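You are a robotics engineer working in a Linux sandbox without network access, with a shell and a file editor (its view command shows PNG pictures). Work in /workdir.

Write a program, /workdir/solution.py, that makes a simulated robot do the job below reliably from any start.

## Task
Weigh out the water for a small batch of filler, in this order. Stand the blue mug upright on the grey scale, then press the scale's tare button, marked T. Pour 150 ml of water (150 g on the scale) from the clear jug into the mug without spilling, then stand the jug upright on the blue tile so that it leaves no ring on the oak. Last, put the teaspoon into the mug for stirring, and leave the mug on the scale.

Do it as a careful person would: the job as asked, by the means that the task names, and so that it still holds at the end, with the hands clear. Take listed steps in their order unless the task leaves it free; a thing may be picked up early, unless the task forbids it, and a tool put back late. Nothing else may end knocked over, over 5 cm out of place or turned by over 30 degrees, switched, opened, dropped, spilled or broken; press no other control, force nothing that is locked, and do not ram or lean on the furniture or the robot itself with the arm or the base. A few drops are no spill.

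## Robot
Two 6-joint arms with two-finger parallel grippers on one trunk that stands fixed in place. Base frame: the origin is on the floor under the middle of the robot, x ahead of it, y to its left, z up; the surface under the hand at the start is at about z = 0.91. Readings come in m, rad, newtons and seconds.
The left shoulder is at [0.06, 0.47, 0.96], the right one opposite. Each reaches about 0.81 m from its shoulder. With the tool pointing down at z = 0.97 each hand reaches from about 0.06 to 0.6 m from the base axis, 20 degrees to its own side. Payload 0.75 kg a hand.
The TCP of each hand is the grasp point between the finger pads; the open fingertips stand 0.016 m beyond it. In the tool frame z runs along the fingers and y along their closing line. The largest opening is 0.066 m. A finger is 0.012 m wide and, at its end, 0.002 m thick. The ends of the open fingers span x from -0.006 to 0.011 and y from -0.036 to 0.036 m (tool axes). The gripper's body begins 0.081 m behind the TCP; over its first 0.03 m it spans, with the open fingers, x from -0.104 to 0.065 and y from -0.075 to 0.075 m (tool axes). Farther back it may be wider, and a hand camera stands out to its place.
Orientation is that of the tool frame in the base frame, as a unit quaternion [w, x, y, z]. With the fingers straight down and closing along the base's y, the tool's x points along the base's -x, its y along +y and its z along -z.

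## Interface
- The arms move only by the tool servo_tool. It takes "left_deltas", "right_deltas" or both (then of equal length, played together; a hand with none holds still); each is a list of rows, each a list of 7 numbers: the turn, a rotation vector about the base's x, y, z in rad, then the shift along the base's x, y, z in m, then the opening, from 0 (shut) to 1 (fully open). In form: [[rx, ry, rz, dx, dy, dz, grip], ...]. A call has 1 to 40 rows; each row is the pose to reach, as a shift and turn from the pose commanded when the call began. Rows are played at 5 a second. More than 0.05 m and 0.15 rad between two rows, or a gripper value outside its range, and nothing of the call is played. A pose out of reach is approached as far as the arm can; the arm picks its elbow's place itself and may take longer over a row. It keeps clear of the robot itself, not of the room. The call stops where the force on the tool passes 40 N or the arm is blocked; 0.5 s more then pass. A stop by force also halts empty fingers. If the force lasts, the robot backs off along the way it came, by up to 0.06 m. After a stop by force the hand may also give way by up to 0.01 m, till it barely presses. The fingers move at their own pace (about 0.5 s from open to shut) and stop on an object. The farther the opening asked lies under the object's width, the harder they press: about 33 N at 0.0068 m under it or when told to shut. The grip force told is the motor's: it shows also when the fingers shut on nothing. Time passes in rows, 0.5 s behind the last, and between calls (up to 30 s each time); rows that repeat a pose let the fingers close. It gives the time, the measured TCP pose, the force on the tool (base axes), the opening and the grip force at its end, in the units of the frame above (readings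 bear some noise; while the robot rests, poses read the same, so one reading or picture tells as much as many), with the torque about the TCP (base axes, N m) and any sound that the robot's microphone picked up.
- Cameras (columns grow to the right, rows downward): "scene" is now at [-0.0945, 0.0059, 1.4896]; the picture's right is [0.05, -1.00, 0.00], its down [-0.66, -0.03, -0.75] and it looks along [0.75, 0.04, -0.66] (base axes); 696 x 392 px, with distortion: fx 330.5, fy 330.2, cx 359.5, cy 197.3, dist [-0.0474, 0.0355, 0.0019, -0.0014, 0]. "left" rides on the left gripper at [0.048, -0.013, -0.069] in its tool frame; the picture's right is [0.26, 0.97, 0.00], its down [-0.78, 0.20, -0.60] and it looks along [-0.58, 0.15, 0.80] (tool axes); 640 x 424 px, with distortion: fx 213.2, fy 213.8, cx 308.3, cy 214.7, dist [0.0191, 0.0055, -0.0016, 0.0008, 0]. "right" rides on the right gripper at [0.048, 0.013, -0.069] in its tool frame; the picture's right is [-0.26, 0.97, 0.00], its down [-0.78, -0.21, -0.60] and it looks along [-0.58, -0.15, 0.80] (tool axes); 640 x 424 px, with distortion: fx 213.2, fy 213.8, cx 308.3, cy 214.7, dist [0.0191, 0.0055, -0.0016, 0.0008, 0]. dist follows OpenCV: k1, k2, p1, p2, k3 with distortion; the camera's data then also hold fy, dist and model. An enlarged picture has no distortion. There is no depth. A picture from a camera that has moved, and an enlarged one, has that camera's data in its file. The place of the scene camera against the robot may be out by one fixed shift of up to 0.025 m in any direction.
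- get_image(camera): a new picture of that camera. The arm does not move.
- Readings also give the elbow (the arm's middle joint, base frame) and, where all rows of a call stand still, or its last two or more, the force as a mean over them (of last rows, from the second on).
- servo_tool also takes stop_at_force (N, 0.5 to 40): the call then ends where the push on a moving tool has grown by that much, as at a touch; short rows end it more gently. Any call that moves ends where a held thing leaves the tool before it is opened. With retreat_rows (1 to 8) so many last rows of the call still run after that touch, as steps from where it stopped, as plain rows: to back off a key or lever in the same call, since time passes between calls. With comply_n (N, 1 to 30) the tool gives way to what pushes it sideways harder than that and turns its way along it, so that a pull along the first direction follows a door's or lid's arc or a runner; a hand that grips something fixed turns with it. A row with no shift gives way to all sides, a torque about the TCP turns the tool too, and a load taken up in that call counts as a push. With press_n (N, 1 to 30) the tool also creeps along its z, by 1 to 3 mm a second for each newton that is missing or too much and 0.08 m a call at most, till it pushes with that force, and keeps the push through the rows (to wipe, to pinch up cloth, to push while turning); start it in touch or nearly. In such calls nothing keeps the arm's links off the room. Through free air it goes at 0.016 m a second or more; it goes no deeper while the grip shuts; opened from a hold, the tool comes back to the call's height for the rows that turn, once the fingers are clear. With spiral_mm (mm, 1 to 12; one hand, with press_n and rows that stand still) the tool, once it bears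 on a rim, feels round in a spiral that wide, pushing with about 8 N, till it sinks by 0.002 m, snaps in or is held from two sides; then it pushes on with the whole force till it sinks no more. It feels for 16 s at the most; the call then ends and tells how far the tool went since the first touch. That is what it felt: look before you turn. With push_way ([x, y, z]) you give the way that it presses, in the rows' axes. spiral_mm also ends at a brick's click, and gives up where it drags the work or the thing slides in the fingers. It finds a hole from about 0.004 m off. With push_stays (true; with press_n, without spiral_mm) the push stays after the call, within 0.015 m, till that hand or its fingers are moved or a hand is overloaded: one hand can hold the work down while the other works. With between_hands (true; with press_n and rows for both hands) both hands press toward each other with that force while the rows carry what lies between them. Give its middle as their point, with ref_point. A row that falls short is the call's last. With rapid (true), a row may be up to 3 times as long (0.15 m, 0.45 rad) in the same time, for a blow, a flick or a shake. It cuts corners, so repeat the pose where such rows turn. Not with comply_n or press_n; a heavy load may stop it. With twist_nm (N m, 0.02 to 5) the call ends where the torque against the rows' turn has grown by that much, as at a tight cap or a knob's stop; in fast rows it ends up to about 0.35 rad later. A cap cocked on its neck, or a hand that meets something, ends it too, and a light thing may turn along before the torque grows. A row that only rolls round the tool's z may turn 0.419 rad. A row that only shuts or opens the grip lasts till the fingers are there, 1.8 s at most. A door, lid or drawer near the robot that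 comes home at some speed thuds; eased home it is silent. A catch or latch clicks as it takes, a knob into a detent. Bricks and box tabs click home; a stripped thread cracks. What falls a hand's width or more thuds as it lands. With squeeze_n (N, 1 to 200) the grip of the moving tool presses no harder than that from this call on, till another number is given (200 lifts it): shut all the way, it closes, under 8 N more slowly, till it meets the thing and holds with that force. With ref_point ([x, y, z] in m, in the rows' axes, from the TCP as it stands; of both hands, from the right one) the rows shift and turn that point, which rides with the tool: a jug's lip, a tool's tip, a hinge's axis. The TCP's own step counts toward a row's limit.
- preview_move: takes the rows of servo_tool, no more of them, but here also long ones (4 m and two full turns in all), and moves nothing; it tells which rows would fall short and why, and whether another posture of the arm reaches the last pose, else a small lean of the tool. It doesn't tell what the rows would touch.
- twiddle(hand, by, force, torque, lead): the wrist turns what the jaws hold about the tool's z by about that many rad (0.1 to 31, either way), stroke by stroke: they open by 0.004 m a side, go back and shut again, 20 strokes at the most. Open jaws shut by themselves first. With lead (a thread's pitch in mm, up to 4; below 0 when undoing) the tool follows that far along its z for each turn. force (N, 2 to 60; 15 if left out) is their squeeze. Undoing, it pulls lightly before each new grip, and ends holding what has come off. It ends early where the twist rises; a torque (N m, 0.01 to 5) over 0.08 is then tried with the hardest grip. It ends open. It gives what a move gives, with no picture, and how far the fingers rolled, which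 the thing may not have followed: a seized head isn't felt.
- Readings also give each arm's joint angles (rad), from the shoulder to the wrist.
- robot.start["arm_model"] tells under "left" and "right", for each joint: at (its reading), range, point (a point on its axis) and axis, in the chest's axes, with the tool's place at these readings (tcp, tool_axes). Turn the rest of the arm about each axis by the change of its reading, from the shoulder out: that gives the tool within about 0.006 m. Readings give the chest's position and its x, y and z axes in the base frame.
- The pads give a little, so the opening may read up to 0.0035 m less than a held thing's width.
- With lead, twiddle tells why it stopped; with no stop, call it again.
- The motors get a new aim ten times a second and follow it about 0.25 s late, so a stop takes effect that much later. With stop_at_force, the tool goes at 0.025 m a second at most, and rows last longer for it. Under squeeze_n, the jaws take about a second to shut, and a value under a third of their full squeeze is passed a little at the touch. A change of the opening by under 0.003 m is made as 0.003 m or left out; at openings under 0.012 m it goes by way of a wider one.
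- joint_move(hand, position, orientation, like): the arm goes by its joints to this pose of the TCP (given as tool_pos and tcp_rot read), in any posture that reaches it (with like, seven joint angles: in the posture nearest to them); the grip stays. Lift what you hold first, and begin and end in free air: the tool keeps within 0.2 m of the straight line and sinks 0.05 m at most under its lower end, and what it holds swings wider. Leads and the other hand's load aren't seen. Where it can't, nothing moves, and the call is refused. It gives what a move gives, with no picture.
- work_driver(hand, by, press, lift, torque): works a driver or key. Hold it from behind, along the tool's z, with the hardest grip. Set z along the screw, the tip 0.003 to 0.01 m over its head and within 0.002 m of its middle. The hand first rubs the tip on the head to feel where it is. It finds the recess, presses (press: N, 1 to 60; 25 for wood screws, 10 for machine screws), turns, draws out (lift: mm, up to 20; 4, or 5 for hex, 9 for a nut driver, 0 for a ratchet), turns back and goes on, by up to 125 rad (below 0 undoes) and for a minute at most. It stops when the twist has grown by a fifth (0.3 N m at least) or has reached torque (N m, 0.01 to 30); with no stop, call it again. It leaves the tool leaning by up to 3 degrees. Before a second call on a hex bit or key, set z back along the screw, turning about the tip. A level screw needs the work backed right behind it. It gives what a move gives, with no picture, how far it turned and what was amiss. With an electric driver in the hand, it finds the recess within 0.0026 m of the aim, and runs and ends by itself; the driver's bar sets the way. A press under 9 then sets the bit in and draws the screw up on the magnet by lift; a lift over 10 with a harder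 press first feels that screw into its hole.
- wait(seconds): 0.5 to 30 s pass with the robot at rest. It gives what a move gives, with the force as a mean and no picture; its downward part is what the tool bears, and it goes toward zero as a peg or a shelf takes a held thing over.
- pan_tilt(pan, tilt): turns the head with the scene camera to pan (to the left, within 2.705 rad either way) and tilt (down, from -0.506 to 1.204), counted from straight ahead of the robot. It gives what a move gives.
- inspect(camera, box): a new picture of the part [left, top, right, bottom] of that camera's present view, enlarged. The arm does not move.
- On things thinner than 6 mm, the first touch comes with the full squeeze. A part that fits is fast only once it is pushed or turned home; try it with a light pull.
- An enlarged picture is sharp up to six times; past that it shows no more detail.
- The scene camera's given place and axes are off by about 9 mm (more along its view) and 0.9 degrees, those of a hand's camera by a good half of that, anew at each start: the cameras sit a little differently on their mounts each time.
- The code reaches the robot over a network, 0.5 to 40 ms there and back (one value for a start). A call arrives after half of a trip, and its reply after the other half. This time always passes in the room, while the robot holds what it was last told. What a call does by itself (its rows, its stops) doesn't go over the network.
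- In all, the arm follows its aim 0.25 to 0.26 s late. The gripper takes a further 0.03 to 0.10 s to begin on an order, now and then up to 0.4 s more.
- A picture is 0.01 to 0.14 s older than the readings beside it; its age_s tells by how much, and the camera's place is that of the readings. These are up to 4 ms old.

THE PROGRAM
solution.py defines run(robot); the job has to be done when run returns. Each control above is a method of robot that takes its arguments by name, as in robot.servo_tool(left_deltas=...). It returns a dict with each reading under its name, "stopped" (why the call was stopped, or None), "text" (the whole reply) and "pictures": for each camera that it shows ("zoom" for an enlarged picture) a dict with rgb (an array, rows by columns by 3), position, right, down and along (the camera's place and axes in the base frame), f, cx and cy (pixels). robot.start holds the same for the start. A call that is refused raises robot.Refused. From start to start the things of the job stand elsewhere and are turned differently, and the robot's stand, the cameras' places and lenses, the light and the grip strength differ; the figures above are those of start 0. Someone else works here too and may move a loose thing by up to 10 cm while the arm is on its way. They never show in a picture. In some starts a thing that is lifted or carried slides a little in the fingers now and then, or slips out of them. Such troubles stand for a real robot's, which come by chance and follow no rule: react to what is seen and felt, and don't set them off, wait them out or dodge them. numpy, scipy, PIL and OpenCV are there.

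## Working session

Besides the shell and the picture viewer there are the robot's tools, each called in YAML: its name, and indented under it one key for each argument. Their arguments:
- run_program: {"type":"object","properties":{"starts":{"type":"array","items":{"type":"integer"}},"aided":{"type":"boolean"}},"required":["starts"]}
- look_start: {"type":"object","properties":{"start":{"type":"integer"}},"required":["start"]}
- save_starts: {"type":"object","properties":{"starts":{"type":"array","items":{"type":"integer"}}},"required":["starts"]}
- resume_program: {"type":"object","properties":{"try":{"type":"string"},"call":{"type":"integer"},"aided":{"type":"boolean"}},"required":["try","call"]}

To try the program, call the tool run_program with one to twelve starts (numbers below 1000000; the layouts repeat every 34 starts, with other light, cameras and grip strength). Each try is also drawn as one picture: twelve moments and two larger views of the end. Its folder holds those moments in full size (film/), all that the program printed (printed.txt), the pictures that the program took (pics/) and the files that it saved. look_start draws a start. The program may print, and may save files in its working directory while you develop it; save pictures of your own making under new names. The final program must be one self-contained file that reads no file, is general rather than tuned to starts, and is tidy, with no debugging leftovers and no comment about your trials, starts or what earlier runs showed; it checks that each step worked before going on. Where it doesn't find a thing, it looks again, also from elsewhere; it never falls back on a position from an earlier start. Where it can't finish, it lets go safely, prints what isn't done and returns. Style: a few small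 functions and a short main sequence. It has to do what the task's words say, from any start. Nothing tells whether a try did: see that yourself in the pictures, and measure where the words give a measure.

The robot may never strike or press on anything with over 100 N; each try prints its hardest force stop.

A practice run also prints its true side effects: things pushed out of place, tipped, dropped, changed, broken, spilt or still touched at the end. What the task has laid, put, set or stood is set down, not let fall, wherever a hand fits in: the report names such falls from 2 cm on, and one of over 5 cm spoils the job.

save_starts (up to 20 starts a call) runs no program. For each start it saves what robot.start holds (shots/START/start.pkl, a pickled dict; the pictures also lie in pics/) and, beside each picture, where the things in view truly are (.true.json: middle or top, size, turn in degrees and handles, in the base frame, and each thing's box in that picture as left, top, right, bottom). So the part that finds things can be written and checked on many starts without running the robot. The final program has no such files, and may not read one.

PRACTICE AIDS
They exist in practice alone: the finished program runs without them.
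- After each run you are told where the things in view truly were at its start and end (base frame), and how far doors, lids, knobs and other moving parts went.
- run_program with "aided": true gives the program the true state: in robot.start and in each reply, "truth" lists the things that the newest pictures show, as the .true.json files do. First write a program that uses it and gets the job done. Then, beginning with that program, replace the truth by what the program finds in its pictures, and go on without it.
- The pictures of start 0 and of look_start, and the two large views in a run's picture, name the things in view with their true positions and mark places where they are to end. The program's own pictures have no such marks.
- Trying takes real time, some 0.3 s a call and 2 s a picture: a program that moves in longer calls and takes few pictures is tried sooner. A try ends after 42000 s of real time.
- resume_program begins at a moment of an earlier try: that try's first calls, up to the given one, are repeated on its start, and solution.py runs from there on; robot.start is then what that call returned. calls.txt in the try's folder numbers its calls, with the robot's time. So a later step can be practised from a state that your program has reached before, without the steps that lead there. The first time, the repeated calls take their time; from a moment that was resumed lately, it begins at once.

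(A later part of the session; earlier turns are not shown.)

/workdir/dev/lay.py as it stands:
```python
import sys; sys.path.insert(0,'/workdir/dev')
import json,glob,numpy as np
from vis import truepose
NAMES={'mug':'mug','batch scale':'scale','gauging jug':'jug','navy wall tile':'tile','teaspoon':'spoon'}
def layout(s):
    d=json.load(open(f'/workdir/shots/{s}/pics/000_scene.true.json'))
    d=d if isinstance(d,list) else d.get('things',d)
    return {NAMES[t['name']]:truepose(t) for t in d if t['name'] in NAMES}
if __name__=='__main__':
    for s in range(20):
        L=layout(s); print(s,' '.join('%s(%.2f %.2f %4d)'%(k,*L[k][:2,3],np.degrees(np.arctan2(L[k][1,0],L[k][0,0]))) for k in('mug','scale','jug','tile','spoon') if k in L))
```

```bash
cd /workdir; cat parts/p7.py
```

```text
# ------------------------------------------------------------------------------------- handling

def look_round(arm):
    """Bring a free hand to two views of the table and yield at each."""
    side = np.sign(SHOULDER[arm.side][1])
    ahead = outward(arm, arm.table.things.get('scale', flat(0.55, 0, 0)))
    arm.opening = WIDEST
    for swing in (0.0, 0.5 * side):
        arm.travel(tool(put(flat(*SHOULDER[arm.side][:2], ahead - swing / 2), [0.42, 0, 0.225]), ahead + swing, 1.15), 0.02)
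        yield arm.look()


def seek(table, name):
    """Look for a thing near its last place, else anywhere, else with the hands' cameras; True if it was found."""
    if name in table.things and table.update(name) or table.search(name, table):
        return True
    for arm in table.arms:
        if not arm.load:
            found = any(table.search(name, arm) for _ in look_round(arm))
            arm.park()
            if found:
                return True
    return False


def find(table, name):
    if not seek(table, name):
        raise Trouble(f'the {name} was not found')


def confirm(arm, name):
    """With the hand close to a thing, make sure that it is still where the map has it."""
    pose = arm.table.things[name]
    views = [arm.table.zoom(hull_of(name, pose, 0.045), name), arm.look()]
    shares = [(view, share) for view in views for share in [match(view, name, pose)] if share is not None]
    faint = shares and np.mean([share for _, share in shares + shares[:1]]) < 0.3
    if faint or any(share < 0.55 and strayed(view, name, pose, share) for view, share in shares[:1]):
        raise Trouble(f'the {name} is no longer where it was')
    return views


def take(arm, name, grasp, opening):
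    """Close in on a thing, grip it and lift it."""
    things, pose = arm.table.things, arm.table.things[name] @ grasp
    arm.opening = opening
    arm.travel(hover(pose))
    views = confirm(arm, name)
    if name in HANDLE:
        turned = spin(views, name, things[name], 0.09)
        if abs(gap(things[name], turned)[5]) > 0.25:
            things[name] = turned
            raise Trouble(f'the handle of the {name} points elsewhere')
    arm.follow([backed(pose, 0.035)], 0.01)
    confirm(arm, name)
    if name == 'spoon':
        arm.descend(pose)
        arm.relax()
        arm.grip(opening)
    else:
        arm.follow([pose], 0.01)
    confirm(arm, name)
    arm.grip(0)
    if not 0.001 < arm.width() < 0.018:
        arm.grip(opening)
        raise Trouble(f'the {arm.side} hand has missed the {name}')
    arm.home = things.pop(name)
    arm.load, arm.hold = name, inv(grasp) if name == 'spoon' else inv(arm.pose()) @ arm.home
    arm.hoist()
    if name in RADIUS and (arm.pose() @ arm.hold)[2, 2] < np.cos(0.4):
        raise Slid(f'the {name} hangs askew in the {arm.side} hand')


def release(arm, opening):
    arm.load = None
    arm.relax()
    arm.grip(opening)
    arm.follow([backed(arm.pose(), 0.075)], 0.01, 0.03)


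def set_down(arm, place, support=None, within=None):
    """Stand the load at a place and let go; given a distance within, set it again where it is farther off."""
    table, name = arm.table, arm.load
    arm.travel(shift(z=0.02) @ place @ inv(arm.hold))
    if support:
        confirm(arm, support)
    if arm.track() > 0.012:
        arm.travel(shift(z=0.02) @ place @ inv(arm.hold))
    for again in (True, True, False):
        arm.descend(place @ inv(arm.hold))
        if not (again and within) or abs((arm.pose() @ arm.hold)[2, 3] - place[2, 3]) > 0.008:
            break
        view = table.zoom(hull_of(name, place, 0.04))
        seen, share = refine(view, name, place, [0.006, 0.006, 0, 0.04, 0.04, 0.05], [7, 4, 3, 2, 2])
        if share < 0.4 or size((seen - place)[:2, 3]) < within:
            break
        arm.hold = inv(arm.pose()) @ seen
        arm.relax()
        arm.follow([shift(z=0.016) @ arm.pose()], 0.008, 0.006)
    table.things[name] = place
    release(arm, 0.036)


def turn_handle(table, name):
    """Lift a vessel by its rim and set it down again with its handle toward the nearer arm."""
    arm = min(table.arms, key=lambda arm: size(table.things[name][:3, 3] - SHOULDER[arm.side]))
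    places = handy_places(arm, name)
    change = gap(table.things[name], places[0][0])
    if size(change[:3]) < 0.02 and size(change[3:]) < 0.3:
        return

    def turnings(arm, hold):
        return islice((entry for entry in placings(arm, name, hold, places, 'table') if entry[0] > 0.002), 6)

    plan = top(grips([arm], name, ['rim', 'far rim'], [turnings]))[2]
    if plan:
        take(arm, name, *plan[1:])
        set_down(arm, best(turnings(arm, arm.hold), f'turn the {name}'))
        arm.park()
        find(table, name)


def fetch(table, name, kinds, uses):
    """Get a thing into a hand, held in one of these ways so that it can be put to these uses. Gives the arm."""
    for arm in table.arms:
        if arm.load == name:
            return arm
    find(table, name)
    options = list(grips(table.arms, name, kinds, uses))
    if name in HANDLE and top(options)[0] < 0.01:
        turn_handle(table, name)
        options = grips(table.arms, name, kinds, uses)
    arm, grasp, opening = best(options, f'take the {name}')
    take(arm, name, grasp, opening)
    return arm


def read_scale(table, eyes, clearness=0.78):
    """The grams on the display, read by the first eye that can; that eye is put first."""
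    scale, cameras = table.things['scale'], []
    for eye in list(eyes):
        view = eye.zoom(display_corners(scale, 0.016), finest=2500)
        share, grams = read_display(view, scale)
        if share > clearness and grams > table.grams - 8:
            eyes.sort(key=lambda other: other is not eye)
            return grams
        cameras.append(view.camera[:3, 3])
    table.blind_spots += cameras
    raise Trouble("the scale can't be read")


def watch(arm, busy):
    """Bring a free hand to where its camera sees the display well, clear of these balls. Gives the reading."""
    arm.opening = WIDEST
    for clearness in (0.88, 0.86, 0.83, 0.78):
        arm.travel(best(lookouts(arm, busy), 'see the display'), 0.02)
        arm.look()
        with suppress(Trouble):
            return read_scale(arm.table, [arm], clearness)
    raise Trouble("the scale can't be read")


def weigh(table):
    """Read the scale while both hands are free and parked, by a hand's camera if the head can't."""
    with suppress(Trouble):
        return read_scale(table, [table])
    arm = max(table.arms, key=lambda arm: sum(top(lookouts(arm, arm.other().balls()))[:2]))
    grams = watch(arm, arm.other().balls())
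    arm.park()
    return grams


def time_to_target(flow):
    """From pairs of time and grams, the seconds left until the jug has to be tipped back."""
    times, grams = np.array(flow[-4:]).T
    rate = max(np.polyfit(times, grams, 1)[0] if len(flow) > 1 else 0, 11)
    return (TARGET - np.mean(grams + rate * (times[-1] - times))) / rate - AFTERFLOW


def stream(arm, pose_at, tilt, eyes):
    """Tilt the jug on steadily and tip it back just in time. Gives the steepest tilt.

    The flow is kept brisk to the end, since a slow one runs down the outside of the jug.
    """
    table, before, flow, left = arm.table, arm.table.grams, [], np.inf
    try:
        while left > 0.75:
            tilt += np.clip((TARGET - before) / 600, 0.013, 0.026)
            if tilt > 1.6:
                raise Trouble('the jug has run dry')
            arm.play([arm.joints_for(pose_at(tilt))])
            if not flow:
                arm.settle(0.005)
            table.grams = read_scale(table, eyes)
            if table.grams > before + 1:
                flow.append((table.reply['time'], table.grams))
                left = time_to_target(flow)
        time.sleep(max(left, 0))
    finally:
        if arm.load:
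            arm.play([arm.joints_for(pose_at(tilt - back)) for back in (0.11, 0.2)])
    return tilt


# ---------------------------------------------------------------------------------------- steps

def survey(table):
    """find the things"""
    for arm in table.arms:
        arm.park()
    table.face()
    for name in ('scale', 'mug', 'jug', 'tile'):
        find(table, name)
        if name in ('scale', 'tile') and table.views:
            table.level()
    table.search('cup', table)
    table.search('spoon', table)
    for arm in table.arms:
        list(look_round(arm))
        arm.park()


def stand_mug(table):
    """stand the mug on the scale"""
    find(table, 'scale')
    if not stands_on(table, 'mug'):
        arm = fetch(table, 'mug', ['rim', 'handle'], [scale_places])
        set_down(arm, best(scale_places(arm, arm.hold), 'reach the scale'), 'scale')
        arm.park()
    if not stands_on(table, 'mug'):
        raise Trouble('the mug is not on the scale')


def stands_on(table, name, inset=0.029):
    """True if a vessel's middle lies over its base, at least this far from the edge."""
    find(table, name)
    return lies_on(BASE[name], table.things[BASE[name]], table.things[name][:3, 3], inset)


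def tare(table):
    """tare the scale"""
    stand_mug(table)
    for push in (2.5, 5, 9):
        arm, pose = best(presses(table.arms, table.things), 'press the tare button')
        arm.opening = 0
        arm.travel(backed(pose, 0.05))
        confirm(arm, 'scale')
        arm.follow([shift(z=0.014) @ pose])
        confirm(arm, 'scale')
        arm.descend(pose, push)
        arm.follow([shift(z=0.02) @ pose, backed(pose, 0.07)], within=0.03)
        arm.park()
        if weigh(table) == 0:
            return
    raise Trouble('the scale does not show zero')


def pour(table):
    """pour the water"""
    find(table, 'mug')
    arm = fetch(table, 'jug', ['handle'], [pours, tile_places])
    find(table, 'mug')
    way, lip, busy = best(watched_pours(arm), 'pour')
    eyes, steepest = [table, arm], 0.6

    def pose_at(tilt):
        return pouring(arm, way, lip, tilt) @ inv(arm.hold)

    if busy is not None:
        watch(arm.other(), busy)
        eyes.insert(0, arm.other())
    arm.travel(pose_at(0))
    confirm(arm, 'mug')
    arm.check_hold()
    try:
        arm.follow([pose_at(tilt) for tilt in (0.2, 0.4, 0.55)], 0.012)
        table.grams, table.wet = read_scale(table, eyes), True
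        while table.grams < TARGET - 5:
            arm.check_hold()
            arm.follow([pose_at(max(steepest - 0.12, 0.6))], 0.012, 0.003)
            steepest = stream(arm, pose_at, max(steepest - 0.1, 0.6), eyes)
            table.reply = table.robot.wait(seconds=1.5)
            table.grams = read_scale(table, eyes)
    finally:
        if arm.load:
            tilt = np.arccos(min((arm.pose() @ arm.hold)[2, 2], 1))
            arm.follow([pose_at(tilt * k) for k in (0.8, 0.6, 0.4, 0.2, 0)], within=0.01)
    if busy is not None:
        arm.other().park()


def stand_jug(table):
    """stand the jug on the tile"""
    find(table, 'tile')
    for _ in range(3):
        if 'jug' in table.things and stands_on(table, 'jug', 0.0325):
            return
        arm = fetch(table, 'jug', ['handle'], [tile_places])
        set_down(arm, best(tile_places(arm, arm.hold), 'reach the tile'), 'tile', 0.0025)
        arm.park()
    if not stands_on(table, 'jug'):
        raise Trouble('the jug is not on the tile')


def add_spoon(table):
    """put the teaspoon into the mug"""
    find(table, 'mug')
    if 'spoon' not in table.things and bears_spoon(table) and not seek(table, 'spoon'):
        return
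    arm = fetch(table, 'spoon', ['stem'], [dips])
    for _ in range(3):
        pose = best(dips(arm, arm.hold), 'reach into the mug')
        arm.travel(shift(z=0.11) @ pose)
        confirm(arm, 'mug')
        if arm.track() < 0.005:
            break
    try:
        for height in (0.11, 0.085, 0.06, 0.03, 0):
            arm.follow([shift(z=height) @ pose], 0.008, 0.004)
    except Trouble:
        arm.follow([shift(z=0.11) @ pose], 0.01, 0.02)
        raise
    release(arm, 0.024)
    arm.park()
    if not (bears_spoon(table) and stands_on(table, 'mug')):
        raise Trouble('the spoon is not in the mug')


def bears_spoon(table):
    return weigh(table) > table.grams + 12


def put_back(arm):
    """Stand the load where it came from; a wet jug goes on the tile."""
    arm.track()
    arm.hoist()
    if arm.load == 'jug' and arm.table.wet:
        set_down(arm, best(tile_places(arm, arm.hold), 'reach the tile'), 'tile', 0.0025)
    else:
        set_down(arm, arm.home)


def recover(table, trouble):
    """Put back what is held, but for a wet jug that sits firmly, clear the hands away and map the table anew."""
    for arm in table.arms:
        if arm.load and (isinstance(trouble, Slid) or not (arm.load == 'jug' and table.wet)):
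            put_back(arm)
        elif not arm.load and arm.pose()[2, 3] < TABLE + 0.2:
            release(arm, max(arm.opening, 0.03))
        if not arm.load:
            arm.park()
    for name in list(table.things):
        if not table.update(name):
            table.search(name, table)


def let_go(arm):
    """Put down what is still held, in its place if there is a way and else right below, and clear the hand away."""
    for _ in range(3):
        with suppress(Exception):
            if arm.load:
                put_back(arm)
    with suppress(Exception):
        if arm.load:
            arm.descend(shift(z=-arm.headroom()) @ arm.pose())
    with suppress(Exception):
        if arm.pose()[2, 3] < TABLE + 0.2 and not (arm.load and arm.headroom() > 0.02):
            release(arm, 0.036)
        arm.park()


def attempt(step, table):
    """Try a step a few times; True once it is done."""
    last = None
    for _ in range(8):
        try:
            if last:
                recover(table, last)
            step(table)
            return True
        except Exception as trouble:
            print(f'Trying to {step.__doc__}: {trouble}.')
            last = trouble
    return False


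def run(robot):
    table = Table(robot)
    for side in ('left', 'right'):
        Arm(robot, side, table)
    steps = [survey, stand_mug, tare, pour, stand_jug, add_spoon]
    while steps and attempt(steps[0], table):
        del steps[0]
    if steps:
        for arm in table.arms:
            let_go(arm)
        print('Not done:', '; '.join(step.__doc__ for step in steps))
    else:
        print(f'Done, with {table.grams} g of water in the mug.')
```

```bash
cd /workdir; cat parts/p1.py parts/p5.py
```

```text
"""Weigh out the water for a batch of filler.

The head camera maps the table, each hand's camera tells where that hand truly is in the map, and
every move is planned against the map. The pour is steered by reading the scale's display.
Poses are 4x4 matrices; a thing's frame stands at its foot, with x along its handle or length.
"""
import time
from contextlib import suppress
from itertools import islice, product

import cv2
import numpy as np
from scipy.linalg import block_diag
from scipy.spatial.transform import Rotation

TARGET = 150
AFTERFLOW = 0.3
TABLE = 0.91
TURN = 2 * np.pi
RADIUS = dict(mug=0.039, jug=0.0425, cup=0.0435)
HEIGHT = dict(mug=0.095, jug=0.12, cup=0.113, scale=0.018, tile=0.008, spoon=0.014)
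HALF = dict(scale=(0.085, 0.11), tile=(0.075, 0.0375), spoon=(0.07, 0.015))
BASE = dict(mug='scale', jug='tile', spoon='scale')
WEIGHT = dict(mug=2.9, jug=3.5, spoon=0.2)
BUTTON = np.array([0.055, -0.086, 0.021])
DISPLAY = np.array([0.0, -0.085, 0.018])


class Trouble(Exception):
    """A step can't be finished."""


class Stopped(Trouble):
    """The robot has cut a move short."""


class Slid(Trouble):
    """The load has moved in the fingers."""


# ------------------------------------------------------------------------------------- geometry

def rot(axis, angle):
    """The pose turned about x, y or z."""
    i, j = dict(x=(1, 2), y=(2, 0), z=(0, 1))[axis]
    pose = np.eye(4)
    pose[i, i] = pose[j, j] = np.cos(angle)
    pose[j, i], pose[i, j] = np.sin(angle), -np.sin(angle)
    return pose


def shift(x=0.0, y=0.0, z=0.0):
    pose = np.eye(4)
    pose[:3, 3] = x, y, z
    return pose


def inv(pose):
    return np.linalg.inv(pose)


def flat(x, y, yaw, z=TABLE):
    return shift(x, y, z) @ rot('z', yaw)


def heading(vector):
    return np.arctan2(vector[1], vector[0])


def put(pose, points):
    return np.asarray(points) @ pose[:3, :3].T + pose[:3, 3]


def nudge(pose, step):
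    """The pose shifted by step[:3] and turned about its own origin by step[3:], in base axes."""
    moved = shift(*(pose[:3, 3] + step[:3]))
    moved[:3, :3] = cv2.Rodrigues(np.array(step[3:6], float))[0] @ pose[:3, :3]
    return moved


def gap(start, end):
    """The step that nudges start into end."""
    turn = Rotation.from_matrix(end[:3, :3] @ start[:3, :3].T)
    return np.r_[end[:3, 3] - start[:3, 3], turn.as_rotvec()]


def size(vector):
    return np.linalg.norm(vector, axis=-1)


def arc(radius, z, count, first=0.0, last=TURN):
    angles = np.linspace(first, last, count)
    return np.c_[radius * np.cos(angles), radius * np.sin(angles), np.full(count, z)]


def grid(*axes):
    return np.array(list(product(*axes)), float)


def through(corners, step):
    """Evenly spaced points on the polyline through the corners."""
    corners = np.asarray(corners, float)
    run = np.r_[0, np.cumsum(size(np.diff(corners, axis=0)))]
    marks = np.linspace(0, run[-1], max(2, round(run[-1] / step) + 1))
    return np.stack([np.interp(marks, run, column) for column in corners.T], 1)


def outline(length, width, corner, z, step):
    """A rectangle with rounded corners, counter-clockwise."""
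    bends = [arc(corner, z, 5, k * TURN / 4, (k + 1) * TURN / 4)
             + [sx * (length / 2 - corner), sy * (width / 2 - corner), 0]
             for k, (sx, sy) in enumerate([(1, 1), (-1, 1), (-1, -1), (1, -1)])]
    return through(np.vstack(bends + [bends[0][:1]]), step)




def skin(name):
    """Points all over a thing, in its own frame."""
    if name == 'spoon':
        return np.vstack([SPOON_BOWL[::3], SPOON_SIDE[::3] * [1, 0, 1]])
    foot, top = WALL[name]
    rings = [arc(foot + (top - foot) * k + 0.001, HEIGHT[name] * k, 17) for k in np.linspace(0, 1, 9)]
    return np.vstack(rings + [HANDLE[name][::2] * [1.07, 1, 1]])


SKIN = {name: skin(name) for name in ('mug', 'jug', 'spoon')}


class Arm:
    """One arm. Its poses are true poses in the map; it makes up for its own drift, sag and friction."""

    def __init__(self, robot, side, table):
        self.robot, self.side, self.table = robot, side, table
        self.sent = self.reading()
        self.goal, self.sag, self.slack = solve(side, self.sent), np.zeros(6), np.zeros(6)
        self.drift, self.offset = Drift(side), np.zeros(6)
        self.opening, self.load, self.hold = self.width(), None, np.eye(4)
        self.home, self.wide = None, View(robot.start['pictures'][side])
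        self.wide.camera = inv(self.sent) @ self.wide.camera
        self.mount = find_mount(self.wide, self.opening)
        table.arms.append(self)

    def other(self):
        return next(arm for arm in self.table.arms if arm is not self)

    def read(self, name):
        return self.table.reply[f'{self.side}_{name}']

    def width(self):
        return self.read('grip_width')

    def reading(self):
        pose = shift(*self.read('tool_pos'))
        pose[:3, :3] = Rotation.from_quat(np.roll(self.read('tcp_rot'), -1)).as_matrix()
        return pose

    def pose(self, joints=None):
        joints = solve(self.side, self.reading()) if joints is None else joints
        return nudge(links(self.side, joints)[2], self.drift.mean(joints))

    def joints_for(self, pose):
        rough = solve(self.side, nudge(pose, -self.offset), REACH)
        return solve(self.side, nudge(pose, -self.drift.mean(rough)), REACH)

    def balls(self, pose=None, opening=None):
        """Balls that enclose the fingers (the first eight), the hand and the forearm."""
        pose, opening = self.pose() if pose is None else pose, self.width() if opening is None else opening
        fingers = FINGER + [0, opening / 2, 0, 0]
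        local = np.vstack([fingers, fingers * [1, -1, 1, 1], GRIPPER])
        elbow, wrist, _ = links(self.side, solve(self.side, pose))
        forearm = np.c_[np.linspace(wrist[:3, 3], elbow[:3, 3], 7)[1:], np.full(6, 0.04)]
        return np.vstack([np.c_[put(pose, local[:, :3]), local[:, 3]], forearm])

    def ease(self, poses):
        """How far these poses lie within the arm's reach and its joints' limits, a radian counting as 0.1 m."""
        poses = [nudge(pose, -self.offset) for pose in poses]
        joints = np.array([solve(self.side, pose, REACH) for pose in poses])
        spare = REACH - max(size(wrist_of(self.side, pose)) for pose in poses)
        limits = np.c_[np.delete((joints - LOWEST) * [1, 1, 1, 1, 2.5, 1], 2, 1), HIGHEST - joints]
        return min(max(spare - 0.01, min(spare, spare / 3)), 0.1 * limits.min())

    def room(self, poses, things, opening, touched=(), load=None, hold=None):
        """The least margin over these poses, up to 0.035 m. Fingers and load may meet what is touched."""
        least = min(self.ease(poses), 0.035)
        if least < -0.01:
            return least
        balls = np.array([self.balls(pose, opening) for pose in poses])
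        ends, rest = balls[:, :8].reshape(-1, 4), balls[:, 8:].reshape(-1, 4)
        if load:
            points = np.vstack([put(pose @ hold, SKIN[load]) for pose in poses])
            ends = np.vstack([ends, np.c_[points, np.zeros(len(points))]])
        low = rest if 'table' in touched else np.vstack([ends, rest])
        things = dict(without(things, load), trunk=flat(-0.05, 0, 0))
        return min(least, clearance(rest, things), clearance(ends, without(things, *touched)),
                   (low[:, 2] - low[:, 3]).min() - TABLE)

    def play(self, goals, push=0.0, stops=2):
        """Move through these joint positions, bearing down with push newtons.

        A vessel is carried in short stretches, since a change of the opening tells that it has slid.
        Near full stretch friction alone can trip the force limit; there the move goes on after so many stops.
        """
        aims, lift, stride = [self.sent], WEIGHT.get(self.load, 0) - push, 3 if self.load in RADIUS else 40
        for goal in goals:
            self.slack, self.goal = np.clip(self.slack + 4 * (goal - self.goal), -FRICTION, FRICTION), goal
            lead = self.sag + self.slack + lift * levers(self.side, goal)[2] / STIFFNESS
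            joints = np.clip(goal + lead, LOWEST - 0.03, HIGHEST + 0.02)
            aims += between(aims[-1], links(self.side, joints)[2], 0.045, 0.14)
        for first in range(1, len(aims), stride):
            part, width = aims[first:first + stride], self.width()
            rows = [np.r_[np.roll(gap(self.sent, aim), 3), min(1, self.opening / WIDEST)].tolist() for aim in part]
            reply = self.table.reply = self.robot.servo_tool(**{self.side + '_deltas': rows})
            self.sent, stopped = part[-1], reply['stopped'] or ('out of reach' if 'out of reach' in reply['text'] else '')
            if stopped:
                self.sent = self.reading()
                self.relax()
            if self.load and (self.width() < 0.001 or 'left the' in stopped):
                name, self.load = self.load, None
                self.relax()
                raise Trouble(f'the {name} has slipped out of the {self.side} hand')
            if self.load and abs(self.width() - width) > 0.0012:
                self.relax()
                raise Slid(f'the {self.load} has slid in the {self.side} hand')
            if 'force' in stopped and stops and size(wrist_of(self.side, self.sent)) > REACH - 0.025:
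                return self.play(goals[size(np.array(goals) - self.goal).argmin():], push, stops - 1)
            if stopped:
                raise Stopped(f'the {self.side} arm was {stopped}')

    def descend(self, pose, push=0.0):
        """Come down from just above a pose until the hand or its load bears; a halt higher up may be mere friction."""
        self.follow([shift(z=0.014) @ pose], 0.006)
        try:
            halts = 0
            for height in np.arange(0.006, -0.036, -0.004):
                before = self.reading()[2, 3]
                self.play([self.joints_for(shift(z=height) @ pose)], stops=int(height > 0))
                firm = self.read('force')[2] > 15
                halts = halts + 1 if before - self.reading()[2, 3] < (0.0028 if firm else 0.0012) else 0
                if height < 0 and halts > max(self.pose()[2, 3] - pose[2, 3], 0) / 0.003:
                    break
            if push:
                self.play([self.goal], push, 0)
        except (Stopped, Slid):
            if self.pose()[2, 3] > pose[2, 3] + 0.01:
                raise

    def relax(self):
        """Take the place where the arm is as its goal."""
        self.goal, self.slack = solve(self.side, self.reading()), np.zeros(6)

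    def settle(self, within=0.0015):
        """Work off what the soft joints still lack of their goal."""
        for _ in range(5):
            miss = gap(self.reading(), links(self.side, self.goal)[2])
            if size(miss[:3]) < within and size(miss[3:]) < 10 * within:
                return
            lack = self.goal - solve(self.side, self.reading())
            onward = self.slack * np.sign(lack) > 0.8 * FRICTION
            self.sag = np.clip(self.sag + 0.9 * lack * (onward | (np.abs(lack) > FRICTION)), -0.09, 0.09)
            self.slack = np.where(np.abs(lack) > 0.002, np.sign(lack) * FRICTION, self.slack)
            self.play([self.goal])

    def follow(self, poses, step=0.015, within=0.0015):
        """Move on straight lines through these poses."""
        way = [self.pose(self.goal)]
        for pose in poses:
            way += between(way[-1], pose, step, 4 * step)
        self.play([self.joints_for(pose) for pose in way[1:]])
        self.settle(within)

    def ways_to(self, target):
        """Ways to a pose, lower ones first. A vessel stays upright on them; the spoon rises away from the edge."""
        start = self.pose(self.goal)
        for slope, rise in product((0.8, 0) if self.load == 'spoon' else [0], (0, 0.004, 0.025, 0.05, 0.08, 0.12, 0.16)):
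            ends, top = [], max(start[2, 3], target[2, 3]) + rise
            for pose in (start, target):
                lift = min(top - pose[2, 3], 0.02 * (rise > 0) + 2 * rise)
                aside = target[:2, 3] - pose[:2, 3] if slope else SHOULDER[self.side][:2] - pose[:2, 3]
                ends.append(shift(*((slope or 0.35) * lift * aside / (size(aside) + 1e-9)), lift) @ pose)
            if self.load in RADIUS:
                across = between(*ends, 0.015, 0.06)
            else:
                first, last = (np.clip(self.joints_for(pose), LOWEST + 0.1, HIGHEST - 0.1) for pose in ends)
                count = int(max(np.abs(last - first)[:3].sum() / 0.07, np.abs(last - first).max() / 0.12)) + 2
                across = [self.pose(joints) for joints in np.linspace(first, last, count)]
            yield between(start, ends[0]) * (rise > 0) + across + between(ends[1], target)

    def travel(self, target, within=0.003):
        """Go to a pose by the lowest way that keeps clear of everything; a load needs less room below."""
        def room(poses):
            hold = self.hold @ shift(z=0.01)
            return self.room(poses, self.table.things, max(self.width(), self.opening), (), self.load, hold)

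        enough = min(0.028, room([self.pose(self.goal)]), room([target])) - 0.004
        best = (-1, None)
        for way in self.ways_to(target):
            goals = [self.joints_for(pose) for pose in way]
            if np.abs(np.diff([self.goal] + goals, axis=0)).max() < 0.5:
                best = max(best, (room(way), goals), key=lambda entry: entry[0])
            if best[0] > enough:
                break
        if best[0] < min(enough, 0.004):
            raise Trouble(f'the {self.side} arm has no clear way')
        self.play(best[1])
        self.settle(within)

    def grip(self, opening):
        self.opening = opening
        self.play([self.goal])

    def park(self):
        side = np.sign(SHOULDER[self.side][1])
        self.travel(tool([0.3, 0.52 * side, 1.175], 0.15 * side, 1.25), 0.02)

    def view(self, box=None, finest=1e4):
        """A picture from the hand's camera, or an enlarged part of it, with the fingers and the other arm masked."""
        if box is None:
            view = View(self.robot.get_image(camera=self.side)['pictures'][self.side])
        else:
            view = View(self.robot.inspect(camera=self.side, box=box)['pictures']['zoom'], finest)
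        view.camera = self.mount
        for side, stretch in product((-1, 1), (((0, 0.005), (0.03, 0.017)), ((0.03, 0.017), (0.05, 0.04), (0.075, 0.05)))):
            view.hide([[0.0025 + across * (0.007 + flare * back), side * (self.width() / 2 + out), 0.018 - back]
                       for back, thick in stretch for out, flare in ((-0.002, 0.25), (thick, 0.05)) for across in (-1, 1)])
        view.camera = self.pose() @ self.mount
        view.hide_balls(self.other().balls())
        return view

    def zoom(self, points, name=None, finest=450):
        self.wide.camera = self.pose() @ self.mount
        view = self.view(self.wide.box_round(points), finest)
        view.oak = self.wide.oak
        return view

    def look(self):
        """Find the hand's true pose from what its camera sees of the map. Gives the picture."""
        view, joints = self.view(), solve(self.side, self.reading())
        bare = view.mask.copy()
        if self.load:
            view.hide(hull_of(self.load, self.pose() @ self.hold, 0.006))
        motion, spread, matches = register([view], self.table.things, self.pose()[:3, 3], self.drift.covariance(joints))
        if matches >= 50:
            error = gap(self.reading(), inv(motion) @ self.pose())
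            self.drift.add(joints, error, 16 * spread + np.diag([0.0008] * 3 + [0.003] * 3) ** 2)
            self.offset = self.drift.mean(joints) * [1, 1, 1, 0, 0, 0]
        view.camera, view.mask, self.wide = self.pose() @ self.mount, bare, view
        view.find_oak()
        return view

    def vessel_hold(self):
        """How the vessel sits in the hand, from its camera and the head's; it may have swung down."""
        own, hold, most = self.look(), self.hold, 22
        pose, guess = self.pose(), self.pose() @ self.hold
        head, pivot = self.table.zoom(hull_of(self.load, guess, 0.05)), put(pose, [0, 0, 0.005])
        ray, hinge = (pivot - head.camera[:3, 3]) / size(pivot - head.camera[:3, 3]), pose[:3, 1]
        spread = block_diag(0.004 ** 2 * (np.eye(3) - 0.7 * np.outer(ray, ray)),
                            0.045 ** 2 * (np.eye(3) + 4 * np.outer(hinge, hinge)))
        down = hinge * np.sign(np.cross(guess[:3, 3] - pivot, [0, 0, -1]) @ hinge)
        for swing in (0, 0.25, 0.5, 0.8):
            swung = nudge(shift(*pivot), np.r_[0, 0, 0, swing * down]) @ shift(*-pivot) @ guess
            motion, _, matches = register([head, own], {self.load: swung}, pivot, spread)
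            if matches > most:
                most, hold = 1.15 * matches, inv(pose) @ motion @ swung
        return hold

    def spoon_hold(self):
        """How the spoon sits in the hand: as before, unless its camera clearly shows it slid or swung."""
        view, pinch = self.view(), shift(put(inv(self.hold), TIP[:3, 3])[0])
        view.camera, view.mask = self.mount, 0 * view.mask
        moves = grid(np.arange(-6, 13) * 0.002, (-0.001, 0, 0.001), (0, 0.003, 0.006), np.arange(-3, 12) * 0.08)
        holds = [self.hold @ pinch @ shift(*move[:3]) @ rot('y', move[3]) @ inv(pinch) for move in moves]
        scores = view.agreement(*view.trace(np.array([edges_of('spoon', hold, view.camera) for hold in holds])), 1.5, 0.1)
        slight = (np.abs(moves[:, 0]) < 0.007) & (np.abs(moves[:, 3]) < 0.17)
        return holds[scores.argmax()] if scores.max() > scores[slight].max() + 0.035 else self.hold

    def track(self):
        """Bring the load's place in the hand up to date. Gives how far it has moved."""
        before, self.hold = self.hold, self.spoon_hold() if self.load == 'spoon' else self.vessel_hold()
        return size(put(self.hold, SKIN[self.load]) - put(before, SKIN[self.load])).max()

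    def check_hold(self):
        if self.track() > 0.028:
            raise Slid(f'the {self.load} has slid in the {self.side} hand')

    def headroom(self):
        """How far the load hangs over the table, the scale and the tile."""
        points = put(self.pose() @ self.hold, SKIN[self.load])
        bases = {name: self.table.things[name] for name in BASE.values()}
        return min(points[:, 2].min() - TABLE, clearance(np.c_[points, np.zeros(len(points))], bases))

    def hoist(self):
        """Lift the load clear of what is under it, also if it gives in the fingers meanwhile."""
        for _ in range(3):
            if self.headroom() < 0.01:
                with suppress(Slid):
                    self.follow([shift(z=0.022 - max(self.headroom(), 0)) @ self.pose(self.goal)], 0.008, 0.003)
                self.track()
```

```bash
cd /workdir; cat parts/p6.py; cat dev/test_full.py; cat dev/t18.py
```

```text
# ------------------------------------------------------------------------------------- planning
# An option is a triple of margin (m of room and reach to spare), merit and plan.

def best(options, what):
    """The plan with the highest score among those that have a margin at all."""
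    margin, _, plan = top(options)
    if margin < 0:
        raise Trouble(f'there is no way to {what}')
    return plan


def top(options):
    """The option with the highest score. Beyond 0.018 m more margin counts less."""
    return max((option for option in options if option[0] > 0.002), default=(-1, 0, None),
               key=lambda option: option[0] + option[1] - 0.5 * max(option[0] - 0.018, 0))


def grasps(name, kind):
    """Ways to hold a thing, in its own frame: (tool pose, opening to come with, merit)."""
    if kind == 'handle':
        # The fingers hold best where they cross the handle's upper corner.
        x, z, flattest = dict(mug=(0.067, 0.072, 0.6), jug=(0.077, 0.098, 0.3))[name]
        return [(tool((0.044, 0, z - (x - 0.044) * np.tan(pitch)), np.pi, pitch), 0.04, -0.004 - 0.14 * (pitch - 0.75) ** 2)
                for pitch in np.arange(flattest, 0.91, 0.15)]
    if kind == 'stem':
        return [(tool((-0.03, 0, 0.001), turn, pitch), 0.03, -0.02 * abs(pitch - 1.5))
                for turn, pitch in grid((0, np.pi), (1.0, 1.2, 1.4, 1.57, 1.75))]
    return [(rot('z', angle) @ tool((0.0365, way * 0.011 / np.tan(pitch), HEIGHT[name] - 0.022), way * np.pi / 2, pitch),
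             0.03, -0.2 * min(pitch - 1.25, 0) ** 2)
            for angle, way, pitch in grid(np.linspace(1.25, TURN - 1.25, 13), (-1, 1),
                                          (0.9, 1.05, 1.2, 1.45) if kind == 'rim' else [0.75])]


def backed(pose, distance):
    """The pose from which the tool comes in: back along its fingers and up."""
    way = np.array([0, 0, 1]) - pose[:3, 2]
    return shift(*(distance * way / size(way))) @ pose


def hover(pose):
    """The pose from which the hand's camera has a good look at what the tool is to meet."""
    return shift(z=0.012) @ pose @ shift(z=-0.095)


def outward(arm, pose):
    return heading(pose[:3, 3] - SHOULDER[arm.side])


def pick_room(arm, name, place, grasp, opening):
    pose, things = place @ grasp, {**arm.table.things, name: place}
    touched = (name, 'table', 'scale') if place[2, 3] > TABLE + 0.012 else (name, 'table')
    return arm.room([pose, backed(pose, 0.035), hover(pose), shift(z=0.028) @ pose], things, opening, touched)


def grips(arms, name, kinds, uses):
    """Options to take a thing so that each use, which gives options for an arm and a hold, has room too."""
    for arm, kind in product(arms, kinds):
        for grasp, opening, merit in grasps(name, kind):
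            margin = pick_room(arm, name, arm.table.things[name], grasp, opening)
            for use in uses if margin > 0.002 else ():
                later, worth, _ = top(use(arm, inv(grasp)))
                margin, merit = min(margin, later), merit + worth
            yield margin, merit, (arm, grasp, opening)


def placings(arm, name, hold, places, support):
    """Options to stand a vessel at one of these places, each a pair of pose and merit."""
    things = arm.table.things
    start = arm.pose() if arm.load else things[name] @ inv(hold)
    for place, merit in places:
        pose = place @ inv(hold)
        sweep = abs(gap(start, pose)[5])
        if sweep < 2.6 and arm.ease([pose]) > 0.002:
            way = [start] + between(start, shift(z=0.03) @ pose, 0.2, 0.5)
            if np.abs(np.diff([solve(arm.side, pose) for pose in way], axis=0)).max() < 1.5:
                margin = arm.room([pose, shift(z=0.028) @ pose], things, 0.03, (support, 'table'), name, hold)
                yield min(margin, arm.ease(way[1:])), merit - 0.002 * sweep, place


def scale_places(arm, hold):
    """Options to stand the mug on the scale: near its middle, in reach of both arms, the handle off the controls."""
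    scale = arm.table.things['scale']

    def cost(spot, weight=0):
        left, right = (size((put(scale, spot) - SHOULDER[side])[:2]) for side in ('left', 'right'))
        return size(spot[:2] - [0, 0.012]) + 4 * max(left - 0.73, 0) + weight * max(right - 0.63, 0)

    def merit(place):
        off_controls = size(put(place, [0.07, 0, 0]) - np.array([BUTTON, DISPLAY])).min()
        return 0.2 * min(off_controls - 0.1, 0) - 0.15 * cost(place[:3, 3])

    spots = grid(np.arange(-6, 7) * 0.007, np.arange(-4, 8) * 0.007, [HEIGHT['scale']])
    spots = spots[size(spots - BUTTON) > 0.085]
    spots = {tuple(min(spots, key=lambda spot: cost(spot, weight))) for weight in (0, 3)}
    places = [shift(*spot) @ rot('z', yaw) for spot in spots for yaw in np.arange(0, TURN, TURN / 24)]
    return placings(arm, 'mug', hold, [(scale @ place, merit(place)) for place in places], 'scale')


def tile_places(arm, hold):
    """Options to stand the jug on the tile."""
    tile = arm.table.things['tile']
    places = [(flat(*put(tile, [along, 0, 0])[:2], outward(arm, tile) + np.pi + swing, TABLE + HEIGHT['tile']),
               -0.3 * abs(along) - 0.005 * abs(swing)) for along, swing in grid(np.arange(-2, 3) * 0.012, np.arange(-5, 6) * 0.2)]
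    return placings(arm, 'jug', hold, places, 'tile')


def handy_places(arm, name):
    """Places near a vessel's own where its handle is easy to take, with merits, the best first."""
    pose, places = arm.table.things[name], []
    grasp, opening, _ = grasps(name, 'handle')[0]
    for pull, aside, swing in grid((-0.025, 0, 0.03, 0.07, 0.12), (-0.03, 0, 0.03), np.arange(-6, 7) * 0.25):
        place = flat(*pose[:2, 3], outward(arm, pose) + np.pi, pose[2, 3]) @ shift(pull, aside) @ rot('z', swing)
        room = pick_room(arm, name, place, grasp, opening)
        if place[0, 3] > WORKTOP[0][0] + 0.07:
            places.append((place, max(room, -0.02) - 0.004 * abs(swing) - 0.1 * np.hypot(pull, aside)))
    return sorted(places, key=lambda entry: -entry[1])


def presses(arms, things):
    """Options to press the tare button with the lowest corner of the shut fingers."""
    button = things['scale'] @ shift(*BUTTON)
    for arm, swing, pitch, roll in product(arms, np.arange(-4, 5) * 0.3, np.arange(0.65, 1.6, 0.13), (0, -0.7, 0.7)):
        pose = tool(button[:3, 3], outward(arm, button) + swing, pitch, roll)
        pose = pose @ shift(*(np.tanh(4 * pose[2, :2]) * [0.004, 0.002]))
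        margin = arm.room([pose, backed(pose, 0.05)], things, 0, ('scale', 'table'))
        yield margin, 0.012 * pitch - 0.003 * abs(roll), (arm, pose)


def pouring(arm, way, lip, tilt):
    """The jug's pose, tilted toward the heading way over the part of its rim at the angle lip from its handle."""
    mug = arm.table.things['mug']
    toward = SHOULDER[arm.side][:2] - mug[:2, 3]
    aim = mug[:2, 3] + toward / size(toward) * np.clip(size(toward) - 0.78, 0, 0.007)
    back = np.interp(tilt, [0, 0.6, 0.85], [0.062, 0.017, 0.003])
    steep = max(tilt, 0.6)
    over = (0.016 + (RADIUS['mug'] - min(back, 0.017)) * np.cos(steep)) / np.sin(steep)
    return (flat(*aim, way, mug[2, 3] + HEIGHT['mug'] + over) @ shift(-back) @ rot('y', tilt)
            @ shift(-0.039, 0, -HEIGHT['jug']) @ rot('z', -lip))


def pour_poses(arm, way, lip, hold):
    return [pouring(arm, way, lip, tilt) @ inv(hold) for tilt in (0, 0.3, 0.6, 0.85, 1.1, 1.4)]


def apart(balls, others):
    return (size(balls[:, None, :3] - others[:, :3]) - balls[:, 3:] - others[:, 3]).min()


def swept(arm, hold, poses):
    """Balls round an arm and the jug in its hand, over these poses of the tool."""
    jug = [np.c_[put(pose @ hold, grid([0], [0], (0.02, 0.06, 0.1))), np.full(3, 0.047)] for pose in poses]
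    return np.vstack(jug + [arm.balls(pose, 0.01) for pose in poses])


def sight(things, camera, balls):
    """By how much, up to 0.015 m, the lines from a camera to the display pass the things and these balls."""
    points = np.linspace(display_corners(things['scale']), camera[:3, 3], 50).reshape(-1, 3)
    lines = np.c_[points, np.zeros(len(points))]
    return min(clearance(lines, without(things, 'scale', 'jug')), apart(lines, balls), 0.015)


def pours(arm, hold):
    """Options to pour from the jug: way, lip, and whether the head camera sees the display meanwhile."""
    things = arm.table.things
    for swing, lip in grid(np.arange(-6, 7) * 0.2, (-2.1, -1.85, -1.57, -1.3, 1.3, 1.57, 1.85, 2.1)):
        way = outward(arm, things['mug']) + swing + np.pi + lip
        poses = pour_poses(arm, way, lip, hold)
        if arm.ease(poses) > 0.002 and np.abs(np.diff([solve(arm.side, pose) for pose in poses], axis=0)).max() < 1.0:
            jug = np.vstack([put(pose @ hold, SKIN['jug']) for pose in poses])
            if clearance(np.c_[jug, np.zeros(len(jug))], dict(mug=things['mug'])) > 0.009:
                seen = max(sight(things, arm.table.wide.camera, swept(arm, hold, poses[2:])), 0)
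                merit = 2 * seen - 0.01 * abs(abs(lip) - 1.57) - 0.003 * abs(swing)
                yield arm.room(poses, things, 0.01, ('mug',), 'jug', hold), merit, (way, lip, seen > 0.005)


def lookouts(arm, busy):
    """Options to watch the scale's display with a free hand, clear of the balls that the other one sweeps."""
    things = arm.table.things
    display = things['scale'] @ shift(*DISPLAY)
    for swing, pitch, distance in grid(np.arange(-4, 5) * 0.3, (0.6, 0.8, 1.0, 1.2), (0.17, 0.22, 0.28)):
        pose = tool(display[:3, 3], outward(arm, display) + swing, pitch) @ shift(z=-distance)
        if arm.ease([pose]) > 0.002:
            margin = min(arm.room([pose], things, WIDEST), apart(arm.balls(pose, WIDEST), busy) - 0.02)
            merit = 3 * sight(things, pose @ arm.mount, busy) - 0.02 * arm.table.blind(pose @ arm.mount)
            yield margin, merit - 0.003 * abs(swing) - 0.01 * abs(pitch - 0.9), pose


def watched_pours(arm):
    """Options to pour from the jug as it is held: way, lip and, if the other hand must watch, what it has to avoid."""
    table = arm.table
    for margin, merit, (way, lip, seen) in pours(arm, arm.hold):
        if seen and not table.blind(table.wide.camera):
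            yield margin, merit + 0.05, (way, lip, None)
        elif margin > 0.002:
            busy = swept(arm, arm.hold, pour_poses(arm, way, lip, arm.hold) + [arm.pose()])
            room, worth, _ = top(lookouts(arm.other(), busy))
            yield margin, merit + max(room + worth, 0) / 2, (way, lip, busy if room > 0 else None)


def dips(arm, hold):
    """Options to hold the spoon upright in the mug, its bowl just over the bottom."""
    things = arm.table.things
    mug = things['mug']
    for swing, lean in grid(np.arange(-4, 5) * 0.25, (-0.24, -0.12, 0, 0.12, 0.24)):
        spoon = (flat(*mug[:2, 3], outward(arm, mug) + swing, mug[2, 3] + 0.055) @ rot('y', np.pi / 2 + lean)
                 @ rot('x', np.pi) @ shift(-0.03, 0, -0.008))
        pose = spoon @ inv(hold)
        poses = [pose, shift(z=0.05) @ pose, shift(z=0.11) @ pose, backed(pose, 0.05)]
        fingers = clearance(arm.balls(pose, 0.02)[:8], dict(mug=mug))
        margin = min(arm.room(poses, things, 0.02, ('mug', 'scale'), 'spoon', hold), fingers + 0.01)
        yield margin, -0.003 * abs(swing) - 0.01 * abs(lean), pose
import sys; sys.path.insert(0,'/workdir/dev')
import dbg, sol
def run(robot): sol.run(dbg.instrument(robot,'truth' in robot.start))
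import sys; sys.path.insert(0,'/workdir/dev')
from sol import *
import sol, time, pickle
from lay import layout
class Dummy(Arm):
    def __init__(s,side,table):
        s.side,s.table=side,table; s.drift,s.offset=Drift(side),np.zeros(6); s.load=None; s.hold=np.eye(4)
class Tb: pass
def pit(P): return np.degrees(np.arcsin(-P[2,2]))
def one(s):
    t=Tb(); t.things=T=layout(s); T['cup']=flat(T['scale'][0,3]+0.19,T['scale'][1,3]-0.09,0); t.arms=A=L,R=Dummy('left',t),Dummy('right',t); t0=time.time(); out='%2d'%s
    t.wide=Tb(); t.wide.camera=shift(-.09,0,1.49)
    for a in A: a.mount=shift(.048,0,-.069)
    def fetch(name,kinds,uses):
        nonlocal out
        m,_,p=top(grips(A,name,kinds,uses)); out+=' | %s %2.0f'%(name,1000*max(m,0))
        if m<0.01 and name in HANDLE:
            arm=min(A,key=lambda a:size(T[name][:3,3]-SHOULDER[a.side])); pl=handy_places(arm,name); u=lambda a,h:islice((e for e in placings(a,name,h,pl,'table') if e[0]>.002),6)
            m,_,q=top(grips([arm],name,['rim','far rim'],[u])); out+=' turn %2.0f'%(1000*max(m,0))
            if q: out+=' p%2.0f'%pit(q[1]); T[name]=top(u(arm,inv(q[1])))[2]; m,_,p=top(grips(A,name,kinds,uses)); out+=' -> %2.0f'%(1000*max(m,0))
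        if p: out+=' %s p%2.0f%s'%(p[0].side[0],pit(p[1]),'h' if p[2]==0.04 else '')
        return p[0],inv(p[1])
    try:
        a,h=fetch('mug',['rim','handle'],[scale_places]); T['mug']=top(scale_places(a,h))[2]
        m,_,p=top(presses(A,T)); out+=' | tare %2.0f %s p%2.0f'%(1000*m,p[0].side[0],pit(p[1]))
        a,h=fetch('jug',['handle'],[pours,tile_places]); a.hold=h; pl=top(tile_places(a,h))[2]; start=T.pop('jug')@inv(h); a.pose=lambda:start; t.blind=False
        m,me,(way,lip,lo)=top(watched_pours(a)); out+=' lip %.1f %2.0f %2.0f %s'%(lip,1000*m,1000*me,'' if lo is None else 'LOOK'); T['jug']=pl
        a,h=fetch('spoon',['stem'],[dips]); out+=' p%2.0f'%pit(top(dips(a,h))[2])
    except TypeError: out+=' FAIL'
    print(out,'%.0fs'%(time.time()-t0),flush=True)
if __name__=='__main__':
    from multiprocessing import Pool
    Pool(2).map(one,range(20),1)
```

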